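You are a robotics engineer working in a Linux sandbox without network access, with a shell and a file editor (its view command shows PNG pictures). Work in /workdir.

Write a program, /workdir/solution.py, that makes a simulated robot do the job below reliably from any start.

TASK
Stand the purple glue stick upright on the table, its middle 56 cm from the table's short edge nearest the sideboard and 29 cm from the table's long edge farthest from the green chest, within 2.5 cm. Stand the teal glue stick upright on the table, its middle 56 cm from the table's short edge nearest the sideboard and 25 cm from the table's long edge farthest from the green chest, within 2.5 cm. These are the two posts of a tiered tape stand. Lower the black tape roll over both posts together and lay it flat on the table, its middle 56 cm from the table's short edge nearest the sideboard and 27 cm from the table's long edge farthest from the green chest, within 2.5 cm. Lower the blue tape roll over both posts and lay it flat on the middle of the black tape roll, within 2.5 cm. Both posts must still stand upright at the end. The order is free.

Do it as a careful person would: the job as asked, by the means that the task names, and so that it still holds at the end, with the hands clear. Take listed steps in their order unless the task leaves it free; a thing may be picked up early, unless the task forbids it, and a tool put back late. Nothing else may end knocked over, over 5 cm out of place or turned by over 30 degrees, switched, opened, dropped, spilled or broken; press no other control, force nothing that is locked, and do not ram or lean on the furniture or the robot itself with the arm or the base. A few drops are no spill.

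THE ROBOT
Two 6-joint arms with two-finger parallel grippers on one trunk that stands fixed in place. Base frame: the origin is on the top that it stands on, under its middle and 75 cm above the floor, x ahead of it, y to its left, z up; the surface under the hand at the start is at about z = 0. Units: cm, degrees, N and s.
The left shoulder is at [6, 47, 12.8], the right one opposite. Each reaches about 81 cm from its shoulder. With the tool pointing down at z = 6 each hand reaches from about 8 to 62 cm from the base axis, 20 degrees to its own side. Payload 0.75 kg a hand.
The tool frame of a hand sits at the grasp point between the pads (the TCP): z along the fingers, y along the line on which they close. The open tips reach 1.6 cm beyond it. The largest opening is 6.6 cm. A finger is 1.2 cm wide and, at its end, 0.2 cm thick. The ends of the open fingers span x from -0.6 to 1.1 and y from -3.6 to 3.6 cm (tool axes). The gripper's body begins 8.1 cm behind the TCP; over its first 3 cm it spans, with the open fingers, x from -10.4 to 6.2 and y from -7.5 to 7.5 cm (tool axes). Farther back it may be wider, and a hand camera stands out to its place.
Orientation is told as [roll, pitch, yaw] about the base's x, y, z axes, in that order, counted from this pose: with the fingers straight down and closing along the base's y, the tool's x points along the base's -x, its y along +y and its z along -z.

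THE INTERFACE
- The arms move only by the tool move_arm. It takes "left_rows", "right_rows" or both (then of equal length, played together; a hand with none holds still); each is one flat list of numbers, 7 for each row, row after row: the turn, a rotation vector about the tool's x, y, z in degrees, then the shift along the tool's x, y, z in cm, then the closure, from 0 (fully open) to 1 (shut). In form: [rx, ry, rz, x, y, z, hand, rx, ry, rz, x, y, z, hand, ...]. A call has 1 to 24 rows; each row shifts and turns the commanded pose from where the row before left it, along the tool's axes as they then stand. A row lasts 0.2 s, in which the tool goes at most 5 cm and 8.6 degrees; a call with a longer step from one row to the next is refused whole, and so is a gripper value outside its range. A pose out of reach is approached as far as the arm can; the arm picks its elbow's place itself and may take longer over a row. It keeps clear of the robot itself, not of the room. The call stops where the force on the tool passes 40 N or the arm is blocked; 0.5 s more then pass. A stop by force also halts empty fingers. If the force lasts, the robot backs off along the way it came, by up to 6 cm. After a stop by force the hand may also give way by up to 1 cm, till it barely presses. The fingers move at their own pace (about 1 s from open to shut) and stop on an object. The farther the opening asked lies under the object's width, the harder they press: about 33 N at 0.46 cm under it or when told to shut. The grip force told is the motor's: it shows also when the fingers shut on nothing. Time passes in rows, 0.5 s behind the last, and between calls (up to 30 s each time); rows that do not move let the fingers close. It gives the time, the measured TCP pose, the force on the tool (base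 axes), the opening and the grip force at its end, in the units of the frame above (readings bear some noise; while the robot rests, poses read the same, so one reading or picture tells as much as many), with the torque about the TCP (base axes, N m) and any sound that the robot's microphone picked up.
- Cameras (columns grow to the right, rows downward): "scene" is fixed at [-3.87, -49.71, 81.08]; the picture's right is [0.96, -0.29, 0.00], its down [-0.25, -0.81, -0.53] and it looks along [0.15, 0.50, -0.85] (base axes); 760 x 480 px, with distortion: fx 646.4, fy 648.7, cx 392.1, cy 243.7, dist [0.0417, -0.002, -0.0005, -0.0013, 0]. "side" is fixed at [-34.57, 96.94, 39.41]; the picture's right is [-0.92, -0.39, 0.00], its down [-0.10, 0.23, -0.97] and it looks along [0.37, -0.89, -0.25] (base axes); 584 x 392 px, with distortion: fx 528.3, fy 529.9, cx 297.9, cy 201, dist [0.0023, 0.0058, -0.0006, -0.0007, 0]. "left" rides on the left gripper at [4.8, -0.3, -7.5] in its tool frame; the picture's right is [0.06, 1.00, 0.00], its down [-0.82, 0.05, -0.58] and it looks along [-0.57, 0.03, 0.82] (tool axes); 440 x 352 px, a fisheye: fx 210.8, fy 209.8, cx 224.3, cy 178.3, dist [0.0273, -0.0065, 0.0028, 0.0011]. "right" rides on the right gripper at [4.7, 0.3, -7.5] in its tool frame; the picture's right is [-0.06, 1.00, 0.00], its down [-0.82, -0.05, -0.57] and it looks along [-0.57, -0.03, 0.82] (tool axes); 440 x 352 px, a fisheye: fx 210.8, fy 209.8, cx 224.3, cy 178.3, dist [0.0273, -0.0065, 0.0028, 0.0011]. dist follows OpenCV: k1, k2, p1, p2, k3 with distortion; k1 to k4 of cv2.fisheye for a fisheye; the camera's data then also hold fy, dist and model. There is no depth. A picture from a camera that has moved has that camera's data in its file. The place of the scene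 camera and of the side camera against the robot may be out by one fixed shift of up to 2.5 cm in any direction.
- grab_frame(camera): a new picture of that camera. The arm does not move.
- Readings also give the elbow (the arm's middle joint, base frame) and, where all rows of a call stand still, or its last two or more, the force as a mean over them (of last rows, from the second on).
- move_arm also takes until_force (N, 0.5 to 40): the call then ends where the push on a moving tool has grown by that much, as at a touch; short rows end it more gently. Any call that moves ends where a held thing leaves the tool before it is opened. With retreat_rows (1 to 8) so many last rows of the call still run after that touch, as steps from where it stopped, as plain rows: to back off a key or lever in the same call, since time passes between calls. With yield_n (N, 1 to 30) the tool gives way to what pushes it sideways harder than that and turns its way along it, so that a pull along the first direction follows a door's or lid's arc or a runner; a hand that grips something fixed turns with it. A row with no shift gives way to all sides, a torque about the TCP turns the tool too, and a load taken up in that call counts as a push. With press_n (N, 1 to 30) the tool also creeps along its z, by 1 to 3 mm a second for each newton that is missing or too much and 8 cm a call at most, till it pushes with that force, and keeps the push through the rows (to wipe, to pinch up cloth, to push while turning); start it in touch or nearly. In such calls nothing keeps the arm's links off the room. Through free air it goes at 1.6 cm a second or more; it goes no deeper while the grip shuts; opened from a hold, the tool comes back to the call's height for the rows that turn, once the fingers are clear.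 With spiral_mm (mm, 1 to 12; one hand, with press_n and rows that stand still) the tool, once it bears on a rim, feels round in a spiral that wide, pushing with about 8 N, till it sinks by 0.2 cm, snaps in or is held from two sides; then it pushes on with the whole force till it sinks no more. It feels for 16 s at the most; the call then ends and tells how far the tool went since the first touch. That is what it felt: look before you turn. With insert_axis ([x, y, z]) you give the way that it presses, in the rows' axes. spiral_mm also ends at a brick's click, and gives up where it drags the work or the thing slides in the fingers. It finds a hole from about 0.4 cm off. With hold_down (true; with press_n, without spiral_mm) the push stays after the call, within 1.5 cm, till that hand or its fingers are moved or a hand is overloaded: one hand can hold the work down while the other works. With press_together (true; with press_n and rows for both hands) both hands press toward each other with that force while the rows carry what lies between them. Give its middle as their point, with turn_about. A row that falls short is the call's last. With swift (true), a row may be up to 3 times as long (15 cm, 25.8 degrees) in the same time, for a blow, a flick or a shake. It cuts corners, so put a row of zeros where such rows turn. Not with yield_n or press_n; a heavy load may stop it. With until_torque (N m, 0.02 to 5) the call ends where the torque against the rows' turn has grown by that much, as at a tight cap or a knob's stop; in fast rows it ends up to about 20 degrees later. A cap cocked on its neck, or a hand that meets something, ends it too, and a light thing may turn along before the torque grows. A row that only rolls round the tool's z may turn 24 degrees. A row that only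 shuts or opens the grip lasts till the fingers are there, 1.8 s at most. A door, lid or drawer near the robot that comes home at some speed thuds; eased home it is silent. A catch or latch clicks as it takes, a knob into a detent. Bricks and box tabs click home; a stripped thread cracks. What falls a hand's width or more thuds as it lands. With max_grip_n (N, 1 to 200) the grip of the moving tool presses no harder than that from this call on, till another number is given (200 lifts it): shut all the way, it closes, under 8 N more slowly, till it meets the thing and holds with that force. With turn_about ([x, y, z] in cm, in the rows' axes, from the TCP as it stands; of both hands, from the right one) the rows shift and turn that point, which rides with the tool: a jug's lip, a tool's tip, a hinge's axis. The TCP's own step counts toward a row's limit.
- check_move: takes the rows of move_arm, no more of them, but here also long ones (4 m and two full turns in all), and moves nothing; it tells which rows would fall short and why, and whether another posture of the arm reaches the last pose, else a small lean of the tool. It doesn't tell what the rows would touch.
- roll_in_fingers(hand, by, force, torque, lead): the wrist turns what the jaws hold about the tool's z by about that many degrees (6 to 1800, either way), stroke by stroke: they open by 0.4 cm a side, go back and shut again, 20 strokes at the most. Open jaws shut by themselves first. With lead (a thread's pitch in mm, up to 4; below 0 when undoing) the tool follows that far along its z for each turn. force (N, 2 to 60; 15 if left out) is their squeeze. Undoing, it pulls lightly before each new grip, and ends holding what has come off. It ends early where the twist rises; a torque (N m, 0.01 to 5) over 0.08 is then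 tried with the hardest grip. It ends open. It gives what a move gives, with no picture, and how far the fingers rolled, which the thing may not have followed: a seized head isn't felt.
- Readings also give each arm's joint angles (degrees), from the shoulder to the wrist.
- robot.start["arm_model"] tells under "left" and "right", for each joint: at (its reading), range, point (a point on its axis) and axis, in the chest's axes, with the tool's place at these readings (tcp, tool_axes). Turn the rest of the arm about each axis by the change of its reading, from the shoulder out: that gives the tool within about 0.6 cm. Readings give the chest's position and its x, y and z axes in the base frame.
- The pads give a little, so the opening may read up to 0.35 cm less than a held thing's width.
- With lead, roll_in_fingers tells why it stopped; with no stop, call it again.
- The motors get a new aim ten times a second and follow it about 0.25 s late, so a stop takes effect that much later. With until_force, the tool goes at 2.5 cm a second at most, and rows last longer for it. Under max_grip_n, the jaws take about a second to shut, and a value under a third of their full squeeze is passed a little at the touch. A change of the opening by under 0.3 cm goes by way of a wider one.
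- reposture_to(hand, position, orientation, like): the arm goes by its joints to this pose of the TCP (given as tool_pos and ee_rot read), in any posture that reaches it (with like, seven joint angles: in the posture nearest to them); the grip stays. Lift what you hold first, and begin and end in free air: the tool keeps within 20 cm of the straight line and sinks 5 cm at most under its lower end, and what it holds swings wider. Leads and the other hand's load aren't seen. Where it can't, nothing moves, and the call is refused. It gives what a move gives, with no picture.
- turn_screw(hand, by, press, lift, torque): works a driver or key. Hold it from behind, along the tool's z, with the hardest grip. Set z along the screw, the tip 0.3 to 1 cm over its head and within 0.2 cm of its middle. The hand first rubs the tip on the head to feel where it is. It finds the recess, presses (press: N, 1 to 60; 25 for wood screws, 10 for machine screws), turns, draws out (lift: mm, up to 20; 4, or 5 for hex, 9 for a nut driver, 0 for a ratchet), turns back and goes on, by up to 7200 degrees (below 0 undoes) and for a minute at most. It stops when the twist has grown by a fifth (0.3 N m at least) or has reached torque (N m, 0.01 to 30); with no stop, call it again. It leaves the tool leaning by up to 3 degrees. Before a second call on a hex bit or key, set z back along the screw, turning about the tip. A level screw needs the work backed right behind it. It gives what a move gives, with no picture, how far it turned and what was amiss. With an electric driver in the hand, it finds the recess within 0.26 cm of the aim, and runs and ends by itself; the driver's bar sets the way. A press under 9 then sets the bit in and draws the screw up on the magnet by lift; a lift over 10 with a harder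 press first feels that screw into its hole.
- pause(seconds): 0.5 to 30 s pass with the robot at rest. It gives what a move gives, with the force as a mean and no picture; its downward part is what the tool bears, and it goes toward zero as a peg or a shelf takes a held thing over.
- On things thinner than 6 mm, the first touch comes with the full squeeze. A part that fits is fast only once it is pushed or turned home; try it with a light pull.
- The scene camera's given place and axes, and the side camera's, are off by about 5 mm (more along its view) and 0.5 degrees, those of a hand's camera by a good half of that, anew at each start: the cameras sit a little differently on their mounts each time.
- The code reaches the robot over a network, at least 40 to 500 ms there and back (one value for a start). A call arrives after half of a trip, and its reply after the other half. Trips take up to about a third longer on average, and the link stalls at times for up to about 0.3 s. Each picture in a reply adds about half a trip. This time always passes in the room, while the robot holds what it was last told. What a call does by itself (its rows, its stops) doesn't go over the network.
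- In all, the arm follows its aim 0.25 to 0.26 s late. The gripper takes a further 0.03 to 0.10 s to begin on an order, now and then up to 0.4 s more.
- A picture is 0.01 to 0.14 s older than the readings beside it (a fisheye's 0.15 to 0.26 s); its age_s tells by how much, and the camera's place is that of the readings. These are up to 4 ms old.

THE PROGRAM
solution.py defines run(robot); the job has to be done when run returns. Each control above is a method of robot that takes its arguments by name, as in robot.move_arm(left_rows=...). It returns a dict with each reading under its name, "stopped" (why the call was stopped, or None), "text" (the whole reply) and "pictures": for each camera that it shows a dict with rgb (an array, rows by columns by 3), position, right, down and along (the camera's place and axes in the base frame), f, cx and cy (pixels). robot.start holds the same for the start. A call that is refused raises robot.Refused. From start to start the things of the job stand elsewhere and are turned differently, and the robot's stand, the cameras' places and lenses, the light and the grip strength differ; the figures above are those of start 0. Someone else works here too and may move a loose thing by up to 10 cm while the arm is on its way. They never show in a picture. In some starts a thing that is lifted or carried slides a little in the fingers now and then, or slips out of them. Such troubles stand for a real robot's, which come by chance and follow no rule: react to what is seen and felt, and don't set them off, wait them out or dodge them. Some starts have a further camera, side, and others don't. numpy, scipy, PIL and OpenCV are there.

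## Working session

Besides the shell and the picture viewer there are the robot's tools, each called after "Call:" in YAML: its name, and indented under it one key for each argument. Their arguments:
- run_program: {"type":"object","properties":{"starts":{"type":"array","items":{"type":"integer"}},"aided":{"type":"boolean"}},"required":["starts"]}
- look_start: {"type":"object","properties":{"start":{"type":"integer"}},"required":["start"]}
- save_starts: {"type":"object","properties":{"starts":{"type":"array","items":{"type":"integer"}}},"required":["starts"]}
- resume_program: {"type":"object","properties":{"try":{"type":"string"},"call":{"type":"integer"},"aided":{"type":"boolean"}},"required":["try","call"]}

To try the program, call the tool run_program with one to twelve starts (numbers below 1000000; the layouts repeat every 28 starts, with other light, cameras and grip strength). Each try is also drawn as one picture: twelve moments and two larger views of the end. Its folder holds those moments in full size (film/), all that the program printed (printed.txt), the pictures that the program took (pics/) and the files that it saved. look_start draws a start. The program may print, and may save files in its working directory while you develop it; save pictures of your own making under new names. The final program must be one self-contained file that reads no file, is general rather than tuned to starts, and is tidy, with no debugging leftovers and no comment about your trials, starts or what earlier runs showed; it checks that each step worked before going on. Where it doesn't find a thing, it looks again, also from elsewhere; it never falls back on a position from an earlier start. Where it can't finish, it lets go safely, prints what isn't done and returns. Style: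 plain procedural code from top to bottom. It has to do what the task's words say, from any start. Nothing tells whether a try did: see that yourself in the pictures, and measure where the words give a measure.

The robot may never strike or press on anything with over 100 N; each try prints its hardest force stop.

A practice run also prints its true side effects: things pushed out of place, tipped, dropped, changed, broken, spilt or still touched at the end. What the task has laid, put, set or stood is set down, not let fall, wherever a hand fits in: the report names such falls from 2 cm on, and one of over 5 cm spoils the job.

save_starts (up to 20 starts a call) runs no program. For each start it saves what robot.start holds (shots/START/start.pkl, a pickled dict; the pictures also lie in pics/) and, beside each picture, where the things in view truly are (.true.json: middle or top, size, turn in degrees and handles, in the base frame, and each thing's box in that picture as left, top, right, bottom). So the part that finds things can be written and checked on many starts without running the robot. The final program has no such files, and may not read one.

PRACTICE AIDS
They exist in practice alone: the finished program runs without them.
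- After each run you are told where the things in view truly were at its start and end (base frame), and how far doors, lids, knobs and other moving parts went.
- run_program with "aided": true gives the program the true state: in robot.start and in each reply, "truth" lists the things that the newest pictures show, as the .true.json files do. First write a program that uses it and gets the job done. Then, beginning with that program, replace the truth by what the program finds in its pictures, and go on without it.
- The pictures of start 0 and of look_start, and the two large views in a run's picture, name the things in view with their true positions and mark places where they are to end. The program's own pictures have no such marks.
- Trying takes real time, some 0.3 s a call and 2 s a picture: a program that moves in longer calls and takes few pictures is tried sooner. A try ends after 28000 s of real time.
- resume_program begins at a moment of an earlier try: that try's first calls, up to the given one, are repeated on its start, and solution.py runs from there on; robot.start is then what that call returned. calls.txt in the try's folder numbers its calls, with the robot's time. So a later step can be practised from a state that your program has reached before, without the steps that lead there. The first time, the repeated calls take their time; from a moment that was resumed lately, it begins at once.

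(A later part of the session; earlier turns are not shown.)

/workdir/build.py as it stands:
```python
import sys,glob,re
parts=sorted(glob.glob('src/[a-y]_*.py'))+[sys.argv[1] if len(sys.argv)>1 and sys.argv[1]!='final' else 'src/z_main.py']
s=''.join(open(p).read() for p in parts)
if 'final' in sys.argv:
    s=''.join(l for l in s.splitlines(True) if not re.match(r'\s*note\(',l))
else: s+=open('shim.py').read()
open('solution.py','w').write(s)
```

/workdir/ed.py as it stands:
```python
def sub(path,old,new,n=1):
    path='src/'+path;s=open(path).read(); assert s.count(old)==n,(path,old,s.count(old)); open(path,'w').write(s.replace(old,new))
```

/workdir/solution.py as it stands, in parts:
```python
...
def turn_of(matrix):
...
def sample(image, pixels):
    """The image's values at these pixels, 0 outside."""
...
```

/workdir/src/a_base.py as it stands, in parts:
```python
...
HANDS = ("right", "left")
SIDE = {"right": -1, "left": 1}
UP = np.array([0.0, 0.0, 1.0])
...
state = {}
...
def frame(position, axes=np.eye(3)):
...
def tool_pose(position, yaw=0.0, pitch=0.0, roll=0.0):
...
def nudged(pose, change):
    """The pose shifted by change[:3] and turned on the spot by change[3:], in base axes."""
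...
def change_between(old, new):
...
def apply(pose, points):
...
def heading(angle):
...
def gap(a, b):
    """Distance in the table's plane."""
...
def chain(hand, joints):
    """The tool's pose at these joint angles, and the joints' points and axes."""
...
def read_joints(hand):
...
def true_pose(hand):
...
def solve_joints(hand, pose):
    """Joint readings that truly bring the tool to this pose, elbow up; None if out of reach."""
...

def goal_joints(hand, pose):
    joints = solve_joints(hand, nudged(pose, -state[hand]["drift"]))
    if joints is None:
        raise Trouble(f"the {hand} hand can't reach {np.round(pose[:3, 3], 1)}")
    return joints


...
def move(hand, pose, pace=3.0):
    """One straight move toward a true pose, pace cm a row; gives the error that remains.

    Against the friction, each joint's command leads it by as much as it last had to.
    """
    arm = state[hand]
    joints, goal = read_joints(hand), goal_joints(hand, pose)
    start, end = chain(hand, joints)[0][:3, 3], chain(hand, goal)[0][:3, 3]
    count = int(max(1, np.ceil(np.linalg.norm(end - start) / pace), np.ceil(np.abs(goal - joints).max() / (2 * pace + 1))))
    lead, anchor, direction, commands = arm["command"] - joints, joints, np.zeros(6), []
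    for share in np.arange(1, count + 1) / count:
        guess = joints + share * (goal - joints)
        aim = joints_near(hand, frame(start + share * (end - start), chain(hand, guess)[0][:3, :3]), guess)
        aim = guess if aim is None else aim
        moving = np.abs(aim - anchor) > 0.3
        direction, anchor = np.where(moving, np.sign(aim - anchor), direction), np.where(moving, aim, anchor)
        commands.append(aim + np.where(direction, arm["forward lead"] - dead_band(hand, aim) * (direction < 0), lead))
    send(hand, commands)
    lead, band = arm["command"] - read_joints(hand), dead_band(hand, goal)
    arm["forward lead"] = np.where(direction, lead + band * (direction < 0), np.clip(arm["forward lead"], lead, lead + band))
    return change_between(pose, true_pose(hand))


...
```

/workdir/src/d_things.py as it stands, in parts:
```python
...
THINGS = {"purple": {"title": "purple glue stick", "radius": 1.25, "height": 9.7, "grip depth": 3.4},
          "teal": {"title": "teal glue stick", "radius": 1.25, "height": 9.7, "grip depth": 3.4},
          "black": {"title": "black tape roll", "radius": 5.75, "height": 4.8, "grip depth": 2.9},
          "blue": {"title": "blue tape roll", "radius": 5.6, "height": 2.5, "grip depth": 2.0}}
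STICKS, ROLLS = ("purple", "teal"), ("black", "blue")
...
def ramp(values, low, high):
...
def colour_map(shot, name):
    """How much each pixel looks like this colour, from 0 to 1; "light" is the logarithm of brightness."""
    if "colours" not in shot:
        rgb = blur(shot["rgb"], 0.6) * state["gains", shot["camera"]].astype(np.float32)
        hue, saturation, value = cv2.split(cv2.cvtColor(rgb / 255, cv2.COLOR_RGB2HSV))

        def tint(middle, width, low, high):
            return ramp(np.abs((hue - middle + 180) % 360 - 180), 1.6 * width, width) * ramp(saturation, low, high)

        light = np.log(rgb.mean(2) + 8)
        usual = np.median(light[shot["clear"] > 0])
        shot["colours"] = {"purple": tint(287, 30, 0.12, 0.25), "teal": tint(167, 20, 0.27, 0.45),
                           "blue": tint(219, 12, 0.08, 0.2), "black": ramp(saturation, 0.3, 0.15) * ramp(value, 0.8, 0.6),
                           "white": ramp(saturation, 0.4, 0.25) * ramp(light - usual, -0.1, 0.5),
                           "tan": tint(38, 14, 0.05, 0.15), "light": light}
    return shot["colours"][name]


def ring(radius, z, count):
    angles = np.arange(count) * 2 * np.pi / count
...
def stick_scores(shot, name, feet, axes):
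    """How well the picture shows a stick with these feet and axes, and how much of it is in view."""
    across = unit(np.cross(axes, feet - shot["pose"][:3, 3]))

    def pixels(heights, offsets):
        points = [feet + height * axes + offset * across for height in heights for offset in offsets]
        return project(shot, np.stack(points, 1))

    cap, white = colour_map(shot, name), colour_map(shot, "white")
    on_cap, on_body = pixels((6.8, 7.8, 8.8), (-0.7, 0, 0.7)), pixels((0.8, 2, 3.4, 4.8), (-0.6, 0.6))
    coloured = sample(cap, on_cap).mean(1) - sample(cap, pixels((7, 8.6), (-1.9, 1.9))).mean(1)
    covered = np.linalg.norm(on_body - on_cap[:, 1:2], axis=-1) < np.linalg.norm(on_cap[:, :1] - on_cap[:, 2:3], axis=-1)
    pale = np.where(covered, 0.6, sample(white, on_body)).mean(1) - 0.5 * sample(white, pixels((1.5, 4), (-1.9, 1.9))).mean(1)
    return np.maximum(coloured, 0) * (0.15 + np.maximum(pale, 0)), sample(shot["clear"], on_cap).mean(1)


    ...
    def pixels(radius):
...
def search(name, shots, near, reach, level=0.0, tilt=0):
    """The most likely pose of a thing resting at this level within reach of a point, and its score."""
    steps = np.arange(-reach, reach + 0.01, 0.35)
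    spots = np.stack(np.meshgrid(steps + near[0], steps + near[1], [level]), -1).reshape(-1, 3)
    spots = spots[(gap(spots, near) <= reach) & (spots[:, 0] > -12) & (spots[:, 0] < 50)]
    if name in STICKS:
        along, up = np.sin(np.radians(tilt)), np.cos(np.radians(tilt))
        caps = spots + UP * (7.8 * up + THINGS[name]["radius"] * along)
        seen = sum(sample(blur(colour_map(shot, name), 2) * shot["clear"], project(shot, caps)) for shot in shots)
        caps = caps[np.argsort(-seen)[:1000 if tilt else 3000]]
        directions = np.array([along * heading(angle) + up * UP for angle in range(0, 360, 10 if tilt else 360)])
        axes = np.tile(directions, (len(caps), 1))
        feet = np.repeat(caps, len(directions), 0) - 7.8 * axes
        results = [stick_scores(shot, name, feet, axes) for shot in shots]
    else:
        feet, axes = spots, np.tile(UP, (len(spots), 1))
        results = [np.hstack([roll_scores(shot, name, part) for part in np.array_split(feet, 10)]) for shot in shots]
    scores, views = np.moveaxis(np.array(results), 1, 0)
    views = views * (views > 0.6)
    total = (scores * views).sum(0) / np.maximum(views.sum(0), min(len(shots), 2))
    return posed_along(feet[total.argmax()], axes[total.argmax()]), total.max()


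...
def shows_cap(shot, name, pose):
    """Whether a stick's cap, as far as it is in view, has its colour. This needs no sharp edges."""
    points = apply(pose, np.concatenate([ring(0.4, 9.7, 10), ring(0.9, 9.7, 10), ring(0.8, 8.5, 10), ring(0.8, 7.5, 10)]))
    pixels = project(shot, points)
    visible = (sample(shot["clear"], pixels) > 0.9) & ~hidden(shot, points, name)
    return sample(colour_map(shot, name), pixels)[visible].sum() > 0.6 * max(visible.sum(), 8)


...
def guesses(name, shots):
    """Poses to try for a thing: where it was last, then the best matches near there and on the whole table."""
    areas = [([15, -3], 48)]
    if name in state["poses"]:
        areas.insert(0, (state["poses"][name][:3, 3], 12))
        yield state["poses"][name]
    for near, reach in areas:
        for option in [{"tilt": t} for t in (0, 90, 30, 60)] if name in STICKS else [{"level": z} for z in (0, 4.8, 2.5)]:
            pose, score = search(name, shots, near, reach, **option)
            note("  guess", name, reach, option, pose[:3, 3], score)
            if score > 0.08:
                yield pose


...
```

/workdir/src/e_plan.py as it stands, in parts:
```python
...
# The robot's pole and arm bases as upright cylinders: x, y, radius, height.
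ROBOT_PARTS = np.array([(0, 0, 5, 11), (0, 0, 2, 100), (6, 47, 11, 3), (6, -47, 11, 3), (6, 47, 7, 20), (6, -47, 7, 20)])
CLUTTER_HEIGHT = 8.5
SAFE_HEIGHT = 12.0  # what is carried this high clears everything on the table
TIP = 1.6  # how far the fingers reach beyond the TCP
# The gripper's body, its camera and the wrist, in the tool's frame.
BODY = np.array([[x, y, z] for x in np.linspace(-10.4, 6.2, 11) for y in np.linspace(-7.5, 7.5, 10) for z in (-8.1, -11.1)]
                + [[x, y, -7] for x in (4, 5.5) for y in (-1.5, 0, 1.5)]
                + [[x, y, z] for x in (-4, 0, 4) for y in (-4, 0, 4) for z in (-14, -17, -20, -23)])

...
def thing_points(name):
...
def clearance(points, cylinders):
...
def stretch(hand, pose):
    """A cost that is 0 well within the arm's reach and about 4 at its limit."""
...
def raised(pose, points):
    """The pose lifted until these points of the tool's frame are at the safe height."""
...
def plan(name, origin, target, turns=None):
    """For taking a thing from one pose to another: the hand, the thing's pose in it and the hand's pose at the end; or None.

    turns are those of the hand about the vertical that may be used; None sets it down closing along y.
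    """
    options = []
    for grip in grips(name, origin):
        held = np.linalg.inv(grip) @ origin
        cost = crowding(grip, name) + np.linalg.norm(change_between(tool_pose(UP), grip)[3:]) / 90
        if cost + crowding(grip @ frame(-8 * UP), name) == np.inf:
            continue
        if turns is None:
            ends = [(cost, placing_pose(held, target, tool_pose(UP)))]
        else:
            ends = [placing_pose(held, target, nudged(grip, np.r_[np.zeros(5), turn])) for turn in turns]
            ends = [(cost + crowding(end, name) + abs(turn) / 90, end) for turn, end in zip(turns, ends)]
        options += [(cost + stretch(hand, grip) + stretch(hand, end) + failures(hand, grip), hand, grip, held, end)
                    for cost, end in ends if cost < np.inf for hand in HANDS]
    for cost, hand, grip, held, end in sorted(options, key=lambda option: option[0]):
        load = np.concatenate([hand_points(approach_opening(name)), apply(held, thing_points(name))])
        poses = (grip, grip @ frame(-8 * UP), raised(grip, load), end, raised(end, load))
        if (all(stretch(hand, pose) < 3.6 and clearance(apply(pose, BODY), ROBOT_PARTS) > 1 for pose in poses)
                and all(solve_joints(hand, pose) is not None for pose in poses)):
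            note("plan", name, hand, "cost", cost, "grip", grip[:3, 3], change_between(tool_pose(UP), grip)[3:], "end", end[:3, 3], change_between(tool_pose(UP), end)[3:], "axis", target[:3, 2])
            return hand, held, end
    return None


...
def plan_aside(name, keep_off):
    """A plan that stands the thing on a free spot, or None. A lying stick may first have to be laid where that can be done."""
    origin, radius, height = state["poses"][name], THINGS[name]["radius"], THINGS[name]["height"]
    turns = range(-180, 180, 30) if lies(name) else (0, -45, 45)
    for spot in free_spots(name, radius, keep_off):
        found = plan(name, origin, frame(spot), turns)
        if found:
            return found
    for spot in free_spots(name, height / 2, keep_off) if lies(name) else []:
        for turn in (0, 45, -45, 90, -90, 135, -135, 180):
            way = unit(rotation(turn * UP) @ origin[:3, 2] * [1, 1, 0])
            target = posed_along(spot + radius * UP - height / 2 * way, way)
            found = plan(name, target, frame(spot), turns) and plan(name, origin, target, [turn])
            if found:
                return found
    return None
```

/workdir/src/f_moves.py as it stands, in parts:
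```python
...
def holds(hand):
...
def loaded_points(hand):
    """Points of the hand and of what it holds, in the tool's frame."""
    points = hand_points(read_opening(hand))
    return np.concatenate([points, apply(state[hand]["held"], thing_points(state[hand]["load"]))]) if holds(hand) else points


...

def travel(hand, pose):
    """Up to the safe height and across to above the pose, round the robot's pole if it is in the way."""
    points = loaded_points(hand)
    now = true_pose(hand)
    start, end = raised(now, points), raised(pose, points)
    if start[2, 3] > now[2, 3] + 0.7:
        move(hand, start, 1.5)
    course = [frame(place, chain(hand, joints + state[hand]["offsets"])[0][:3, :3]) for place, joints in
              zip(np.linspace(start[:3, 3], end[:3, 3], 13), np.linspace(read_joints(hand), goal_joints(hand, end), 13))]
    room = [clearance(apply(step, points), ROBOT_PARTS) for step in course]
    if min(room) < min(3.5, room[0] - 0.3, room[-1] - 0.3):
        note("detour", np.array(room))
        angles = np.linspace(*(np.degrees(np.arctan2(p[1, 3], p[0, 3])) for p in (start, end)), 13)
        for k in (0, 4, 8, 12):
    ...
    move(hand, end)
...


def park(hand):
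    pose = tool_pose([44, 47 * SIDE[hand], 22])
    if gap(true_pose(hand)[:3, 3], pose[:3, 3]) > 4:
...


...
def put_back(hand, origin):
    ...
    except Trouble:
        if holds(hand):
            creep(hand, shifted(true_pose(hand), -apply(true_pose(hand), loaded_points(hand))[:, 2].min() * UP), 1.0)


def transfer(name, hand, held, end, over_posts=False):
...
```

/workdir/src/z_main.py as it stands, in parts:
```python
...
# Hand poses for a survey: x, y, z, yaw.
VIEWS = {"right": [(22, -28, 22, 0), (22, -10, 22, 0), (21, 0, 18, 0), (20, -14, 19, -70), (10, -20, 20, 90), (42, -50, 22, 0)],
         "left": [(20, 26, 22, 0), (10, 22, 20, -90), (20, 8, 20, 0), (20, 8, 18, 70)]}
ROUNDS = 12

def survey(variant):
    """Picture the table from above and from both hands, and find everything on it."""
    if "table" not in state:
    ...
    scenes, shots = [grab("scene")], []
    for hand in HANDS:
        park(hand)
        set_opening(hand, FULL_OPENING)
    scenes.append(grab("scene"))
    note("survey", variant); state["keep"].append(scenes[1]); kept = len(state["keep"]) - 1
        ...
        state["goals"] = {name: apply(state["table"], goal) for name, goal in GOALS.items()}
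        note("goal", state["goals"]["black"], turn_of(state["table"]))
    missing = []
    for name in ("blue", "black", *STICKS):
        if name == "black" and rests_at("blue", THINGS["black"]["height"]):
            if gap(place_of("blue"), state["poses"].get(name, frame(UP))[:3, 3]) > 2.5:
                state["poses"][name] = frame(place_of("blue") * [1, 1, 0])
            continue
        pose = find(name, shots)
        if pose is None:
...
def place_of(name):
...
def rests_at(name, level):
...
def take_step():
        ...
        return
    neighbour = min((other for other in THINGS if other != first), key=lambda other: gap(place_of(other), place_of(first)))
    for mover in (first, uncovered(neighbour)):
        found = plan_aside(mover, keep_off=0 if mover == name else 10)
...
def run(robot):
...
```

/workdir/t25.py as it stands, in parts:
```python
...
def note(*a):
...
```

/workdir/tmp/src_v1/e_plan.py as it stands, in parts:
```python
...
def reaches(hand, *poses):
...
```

```bash
cd /workdir && python3 - <<'EOF'
from ed import sub
sub('a_base.py','''    count = int(max(1, np.ceil(np.linalg.norm(end - start) / pace), np.ceil(np.abs(goal - joints).max() / (2 * pace + 1))))
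''','''    count = int(np.ceil(max(1, np.linalg.norm(end - start) / pace, np.abs(goal - joints).max() / (2 * pace + 1))))
''')
sub('a_base.py','''    arm["forward lead"] = np.where(direction, lead + band * (direction < 0), np.clip(arm["forward lead"], lead, lead + band))
''','''    resting = np.clip(arm["forward lead"], lead, lead + band)
    arm["forward lead"] = np.where(direction, lead + band * (direction < 0), resting)
''')
sub('d_things.py','''        shot["colours"] = {"purple": tint(287, 30, 0.12, 0.25), "teal": tint(167, 20, 0.27, 0.45),
                           "blue": tint(219, 12, 0.08, 0.2), "black": ramp(saturation, 0.3, 0.15) * ramp(value, 0.8, 0.6),
                           "white": ramp(saturation, 0.4, 0.25) * ramp(light - usual, -0.1, 0.5),
                           "tan": tint(38, 14, 0.05, 0.15), "light": light}
''','''        shot["colours"] = {"purple": tint(287, 30, 0.12, 0.25),
                           "teal": tint(167, 20, 0.27, 0.45),
                           "blue": tint(219, 12, 0.08, 0.2),
                           "tan": tint(38, 14, 0.05, 0.15),
                           "black": ramp(saturation, 0.3, 0.15) * ramp(value, 0.8, 0.6),
                           "white": ramp(saturation, 0.4, 0.25) * ramp(light - usual, -0.1, 0.5),
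                           "light": light}
''')
sub('d_things.py','''    covered = np.linalg.norm(on_body - on_cap[:, 1:2], axis=-1) < np.linalg.norm(on_cap[:, :1] - on_cap[:, 2:3], axis=-1)
    pale = np.where(covered, 0.6, sample(white, on_body)).mean(1) - 0.5 * sample(white, pixels((1.5, 4), (-1.9, 1.9))).mean(1)
''','''    covered = gap(on_body, on_cap[:, 1:2]) < gap(on_cap[:, :1], on_cap[:, 2:3])
    beside = sample(white, pixels((1.5, 4), (-1.9, 1.9))).mean(1)
    pale = np.where(covered, 0.6, sample(white, on_body)).mean(1) - 0.5 * beside
''')
sub('d_things.py','''    points = apply(pose, np.concatenate([ring(0.4, 9.7, 10), ring(0.9, 9.7, 10), ring(0.8, 8.5, 10), ring(0.8, 7.5, 10)]))
''','''    rings = [(0.4, 9.7), (0.9, 9.7), (0.8, 8.5), (0.8, 7.5)]
    points = apply(pose, np.concatenate([ring(radius, z, 10) for radius, z in rings]))
''')
sub('d_things.py','''    for near, reach in areas:
        for option in [{"tilt": t} for t in (0, 90, 30, 60)] if name in STICKS else [{"level": z} for z in (0, 4.8, 2.5)]:
''','''    options = [{"tilt": t} for t in (0, 90, 30, 60)] if name in STICKS else [{"level": z} for z in (0, 4.8, 2.5)]
    for near, reach in areas:
        for option in options:
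''')
sub('e_plan.py','''ROBOT_PARTS = np.array([(0, 0, 5, 11), (0, 0, 2, 100), (6, 47, 11, 3), (6, -47, 11, 3), (6, 47, 7, 20), (6, -47, 7, 20)])
''','''ROBOT_PARTS = np.array([(0, 0, 5, 11), (0, 0, 2, 100),
                        (6, 47, 11, 3), (6, 47, 7, 20), (6, -47, 11, 3), (6, -47, 7, 20)])
''')
sub('e_plan.py','''BODY = np.array([[x, y, z] for x in np.linspace(-10.4, 6.2, 11) for y in np.linspace(-7.5, 7.5, 10) for z in (-8.1, -11.1)]
''','''BODY = np.array([[x, y, z] for x in np.linspace(-10.4, 6.2, 11) for y in np.linspace(-7.5, 7.5, 10)
                 for z in (-8.1, -11.1)]
''')
sub('e_plan.py','''    """For taking a thing from one pose to another: the hand, the thing's pose in it and the hand's pose at the end; or None.

    turns are''','''    """How to take a thing from one pose to another, or None.

    A plan is the hand, the thing's pose in it and the hand's pose at the end.
    turns are''')
sub('e_plan.py','''    """A plan that stands the thing on a free spot, or None. A lying stick may first have to be laid where that can be done."""
''','''    """A plan that stands the thing on a free spot, or None. A lying stick may first have to be laid elsewhere."""
''')
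sub('f_moves.py','''    return np.concatenate([points, apply(state[hand]["held"], thing_points(state[hand]["load"]))]) if holds(hand) else points
''','''    if holds(hand):
        points = np.concatenate([points, apply(state[hand]["held"], thing_points(state[hand]["load"]))])
    return points
''')
s=open('src/f_moves.py').read()
a=s.index('def travel('); b=s.index('def park(')
s=s[:a]+'''def go_round_pole(hand, course):
    """Follow a course on an arc round the robot's pole, turned as nearly like it as the wrist allows."""
    angles = np.linspace(*(np.degrees(np.arctan2(p[1, 3], p[0, 3])) for p in (course[0], course[-1])), len(course))
    for k in range(0, len(course), 4):
        place = max(18, gap(course[k][:3, 3], UP)) * heading(angles[k]) + course[k][2, 3] * UP
        turned = [frame(place, course[j][:3, :3]) for j in sorted(range(len(course)), key=lambda j: abs(j - k))]
        move(hand, next((via for via in turned if reaches(hand, nudged(via, -state[hand]["drift"]))), turned[0]))


def travel(hand, pose):
    """Up to the safe height and across to above the pose, round the robot's pole if it is in the way."""
    points = loaded_points(hand)
    now = true_pose(hand)
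    start, end = raised(now, points), raised(pose, points)
    if start[2, 3] > now[2, 3] + 0.7:
        move(hand, start, 1.5)
    places = np.linspace(start[:3, 3], end[:3, 3], 13)
    postures = np.linspace(read_joints(hand), goal_joints(hand, end), 13) + state[hand]["offsets"]
    course = [frame(place, chain(hand, joints)[0][:3, :3]) for place, joints in zip(places, postures)]
    room = [clearance(apply(step, points), ROBOT_PARTS) for step in course]
    if min(room) < min(3.5, room[0] - 0.3, room[-1] - 0.3):
        note("detour", np.array(room))
        go_round_pole(hand, course)
    move(hand, end)
    note("  travel", change_between(end, true_pose(hand)), "length", gap(start[:3, 3], end[:3, 3]), "stretch", stretch(hand, end))


'''+s[b:]
open('src/f_moves.py','w').write(s)
sub('a_base.py','''def goal_joints(''','''def reaches(hand, pose):
    return solve_joints(hand, pose) is not None


def goal_joints(''')
sub('e_plan.py','all(solve_joints(hand, pose) is not None for pose in poses)','all(reaches(hand, pose) for pose in poses)')
sub('z_main.py','''(20, -14, 19, -70), (10, -20, 20, 90), (42, -50, 22, 0)],
''','''(20, -14, 19, -70),
                   (10, -20, 20, 90), (42, -50, 22, 0)],
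''')
sub('z_main.py','''    for hand in HANDS:
        for x, y, z, yaw in VIEWS[hand]:
            travel(hand, tool_pose([x + 3 * (variant % 3), y + 2 * (variant % 3) * SIDE[hand], z], yaw - 12 * (variant % 2)))
''','''    shift, turn = variant % 3, -12 * (variant % 2)
    for hand in HANDS:
        for x, y, z, yaw in VIEWS[hand]:
            travel(hand, tool_pose([x + 3 * shift, y + 2 * shift * SIDE[hand], z], yaw + turn))
''')
sub('z_main.py','''        if name in STICKS:
            covers = room < (1.5 if other in ROLLS else 2.5) and not rests_at(name, 0) and (other in ROLLS or rests_at(other, 0))
        else:
''','''        if name in STICKS:
            covers = not rests_at(name, 0) and (room < 1.5 if other in ROLLS else room < 2.5 and rests_at(other, 0))
        else:
''')
sub('z_main.py','''    neighbour = min((other for other in THINGS if other != first), key=lambda other: gap(place_of(other), place_of(first)))
''','''    neighbour = sorted(THINGS, key=lambda other: (other == first, gap(place_of(other), place_of(first))))[0]
''')
sub('z_main.py','''    """Picture the table from above and from both hands, and find everything on it."""''','''    """Picture the table from above and from both hands, and find everything on it. Each variant looks from elsewhere."""''')
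EOF
python3 build.py final; awk 'length>120' solution.py; sed -n '/^# -.*the job/,$p' solution.py
```

```text
    """Picture the table from above and from both hands, and find everything on it. Each variant looks from elsewhere."""
# ---------------------------------------------------------------- the job

# Goals from the table's long edge and from its short edge.
GOALS = {"purple": (29, 56, 0), "teal": (25, 56, 0), "black": (27, 56, 0)}
POST_SPACING = np.array([3.0, 0, 0])  # a little closer than the goals, so that the rolls pass with room
POST_OFFSET = np.array([0, -0.5, 0])  # leaves room for a finger between the posts and the roll's wall
# Hand poses for a survey: x, y, z, yaw.
VIEWS = {"right": [(22, -28, 22, 0), (22, -10, 22, 0), (21, 0, 18, 0), (20, -14, 19, -70),
                   (10, -20, 20, 90), (42, -50, 22, 0)],
         "left": [(20, 26, 22, 0), (10, 22, 20, -90), (20, 8, 20, 0), (20, 8, 18, 70)]}
ROUNDS = 12


def survey(variant):
    """Picture the table from above and from both hands, and find everything on it. Each variant looks from elsewhere."""
    if "table" not in state:
        forget_calibration()
    scenes, shots = [grab("scene")], []
    for hand in HANDS:
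        park(hand)
        set_opening(hand, FULL_OPENING)
    scenes.append(grab("scene"))
    shift, turn = variant % 3, -12 * (variant % 2)
    for hand in HANDS:
        for x, y, z, yaw in VIEWS[hand]:
            travel(hand, tool_pose([x + 3 * shift, y + 2 * shift * SIDE[hand], z], yaw + turn))
            shots.append(look(hand))
            if not shots[-1]["matched"] and yaw == 0:
                scenes.append(grab("scene"))
        park(hand)
    shots.insert(0, without_arms(scenes))
    if sum(shot["matched"] for shot in shots[1:]) < 6:
        calibrate(shots[0], shots[1:])
        balance_colours(shots)
        state["table"] = find_corner(shots[1:])
        state["goals"] = {name: apply(state["table"], goal) for name, goal in GOALS.items()}
    missing = []
    for name in ("blue", "black", *STICKS):
        if name == "black" and rests_at("blue", THINGS["black"]["height"]):
            if gap(place_of("blue"), state["poses"].get(name, frame(UP))[:3, 3]) > 2.5:
                state["poses"][name] = frame(place_of("blue") * [1, 1, 0])
            continue
        pose = find(name, shots)
        if pose is None:
            missing.append(THINGS[name]["title"])
            state["poses"].pop(name, None)
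        else:
            state["poses"][name] = pose
    if missing:
        raise Trouble("not found: " + ", ".join(missing))
    clutter = find_clutter(shots)
    for name in THINGS:
        clutter = clutter[gap(clutter[:, None], cylinders_of(name)).min(1) > THINGS[name]["radius"] + 3]
    state["clutter"] = clutter


def place_of(name):
    return state["poses"][name][:3, 3]


def rests_at(name, level):
    return name in state["poses"] and tilt_of(state["poses"][name]) < 1 and abs(place_of(name)[2] - level) < 0.3


def roll_place():
    """The middle for a roll that leaves the posts most room, from its wall and the finger in it; and that room."""
    posts = np.array([place_of(name) for name in STICKS])
    steps = np.arange(-2, 2, 0.05)
    middles = posts.mean(0) + np.stack(np.meshgrid(steps, steps, [0]), -1).reshape(-1, 1, 3)
    to_wall = HOLE_RADIUS - THINGS["teal"]["radius"] - gap(middles, posts)
    to_finger = (middles - posts)[..., 1] - 0.5
    room = np.minimum(to_wall, to_finger).min(1)
    return middles[room.argmax(), 0], room.max()


def is_done(name):
    if name in state["not set down"]:
        return False
    if name in STICKS:
        return rests_at(name, 0) and gap(place_of(name), state["goals"][name]) < 1.9
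    below = STICKS if name == "black" else ["black"]
    return (all(is_done(other) for other in below) and rests_at(name, THINGS["black"]["height"] * (name == "blue"))
            and all(gap(place_of(name), place_of(post)) < HOLE_RADIUS - 0.8 for post in STICKS)
            and gap(place_of(name), state["goals"][name] if name == "black" else place_of("black")) < 2.0)


def next_step():
    """The thing to place next and its spot."""
    if all(is_done(name) for name in STICKS) and roll_place()[1] > 0.3:
        if is_done("black"):
            return "blue", roll_place()[0] + THINGS["black"]["height"] * UP
        return "black", roll_place()[0]
    spot = state["goals"]["black"] + POST_OFFSET + POST_SPACING / 2
    if is_done("purple") and gap(place_of("purple"), spot) < 0.7:
        return "teal", place_of("purple") - POST_SPACING
    return "purple", spot


def uncovered(name):
    """The thing itself, or the one that has to go before it can be taken."""
    points = apply(state["poses"][name], thing_points(name))
    for other in THINGS:
        room = clearance(points, cylinders_of(other))
        if name in STICKS:
            covers = not rests_at(name, 0) and (room < 1.5 if other in ROLLS else room < 2.5 and rests_at(other, 0))
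        else:
            covers = room < -0.5 and other in ROLLS and place_of(other)[2] > place_of(name)[2] + 0.5
        if covers:
            return uncovered(other)
    return name


def take_step():
    """Place the next thing; or first stand up a fallen stick, or clear away what is in the way."""
    name, spot = next_step()
    needed = thing_points(name) + spot
    if name in ROLLS:
        needed = np.concatenate([needed, needed + [0, 2.5, 0]])
    later = list(THINGS)[list(THINGS).index(name) + 1:]
    in_the_way = [other for other in later[::-1] if clearance(needed, cylinders_of(other)) < 1.5]
    first = uncovered([*filter(lies, STICKS), *in_the_way, name][0])
    found = first == name and not lies(name) and plan(name, state["poses"][name], frame(spot))
    if found:
        transfer(name, *found, over_posts=name in ROLLS)
        return
    neighbour = sorted(THINGS, key=lambda other: (other == first, gap(place_of(other), place_of(first))))[0]
    for mover in (first, uncovered(neighbour)):
        found = plan_aside(mover, keep_off=0 if mover == name else 10)
        if found:
            transfer(mover, *found)
            return
    raise Trouble(f"no hand can move the {THINGS[first]['title']}")


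def run(robot):
    state.clear()
    state.update({"robot": robot, "reply": robot.start, "poses": {}, "not set down": set(), "failed grips": []})
    for hand in HANDS:
        state[hand] = read_arm(robot.start, hand)
    for attempt in range(ROUNDS):
        try:
            survey(attempt)
            if is_done("blue"):
                print("The tape stand is built.")
                return
            for _ in range(10 if attempt < ROUNDS - 1 else 0):
                if not is_done("blue"):
                    take_step()
        except (Trouble, ValueError) as trouble:
            print(f"Looking again: {trouble}")
    for hand in HANDS:
        try:
            park(hand)
        except Trouble as trouble:
            print(f"The {hand} hand stays where it is: {trouble}")
    print("Not done:", ", ".join(THINGS[name]["title"] for name in THINGS if "goals" not in state or not is_done(name)))
```

```bash
cd /workdir && python3 - <<'EOF'
from ed import sub
sub('z_main.py','''    """Picture the table from above and from both hands, and find everything on it. Each variant looks from elsewhere."""''','''    """Picture the table from above and from both hands, each variant from elsewhere; calibrate if need be."""''')
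sub('z_main.py','''        note("goal", state["goals"]["black"], turn_of(state["table"]))
    missing = []
''','''        note("goal", state["goals"]["black"], turn_of(state["table"]))
    return shots


def find_everything(shots):
    """The poses of the four things and the clutter round them. The black roll is hidden while the blue lies on it."""
    missing = []
''')
sub('z_main.py','''            survey(attempt)
''','''            find_everything(survey(attempt))
''')
sub('z_main.py','''def run(robot):
''','''def run(robot):
    """In rounds: look at everything, then work until the stand seems built or a step goes wrong."""
''')
EOF
python3 build.py final; awk 'length>120' solution.py; python3 - <<'EOF'
import ast
src=open('/workdir/solution.py').read(); t=ast.parse(src)
loads={n.id for n in ast.walk(t) if isinstance(n,ast.Name) and isinstance(n.ctx,ast.Load)}
import builtins
top=set()
for n in t.body:
    if isinstance(n,(ast.FunctionDef,ast.ClassDef)):
        top.add(n.name)
        if n.name not in loads: print('unused def',n.name)
    if isinstance(n,ast.Assign):
        for x in ast.walk(n):
            if isinstance(x,ast.Name) and isinstance(x.ctx,ast.Store):
                top.add(x.id)
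                if x.id not in loads: print('unused const',x.id)
    if isinstance(n,(ast.Import,ast.ImportFrom)): top|={a.asname or a.name for a in n.names}
for f in t.body:
    if isinstance(f,ast.FunctionDef):
        st={n.id for n in ast.walk(f) if isinstance(n,ast.Name) and isinstance(n.ctx,ast.Store)}|{a.arg for a in ast.walk(f) if isinstance(a,ast.arg)}|{n.name for n in ast.walk(f) if isinstance(n,(ast.FunctionDef,ast.ExceptHandler))}
        ld={n.id for n in ast.walk(f) if isinstance(n,ast.Name) and isinstance(n.ctx,ast.Load)}
        u=st-ld-{'_',f.name,None}
        if u: print(f.name,'unused',u)
        m=ld-st-top-set(dir(builtins))
        if m: print(f.name,'undefined',m)
EOF
cp solution.py tmp/final_v1.py; cp -r src tmp/src_v4
```

```text
unused def run
```

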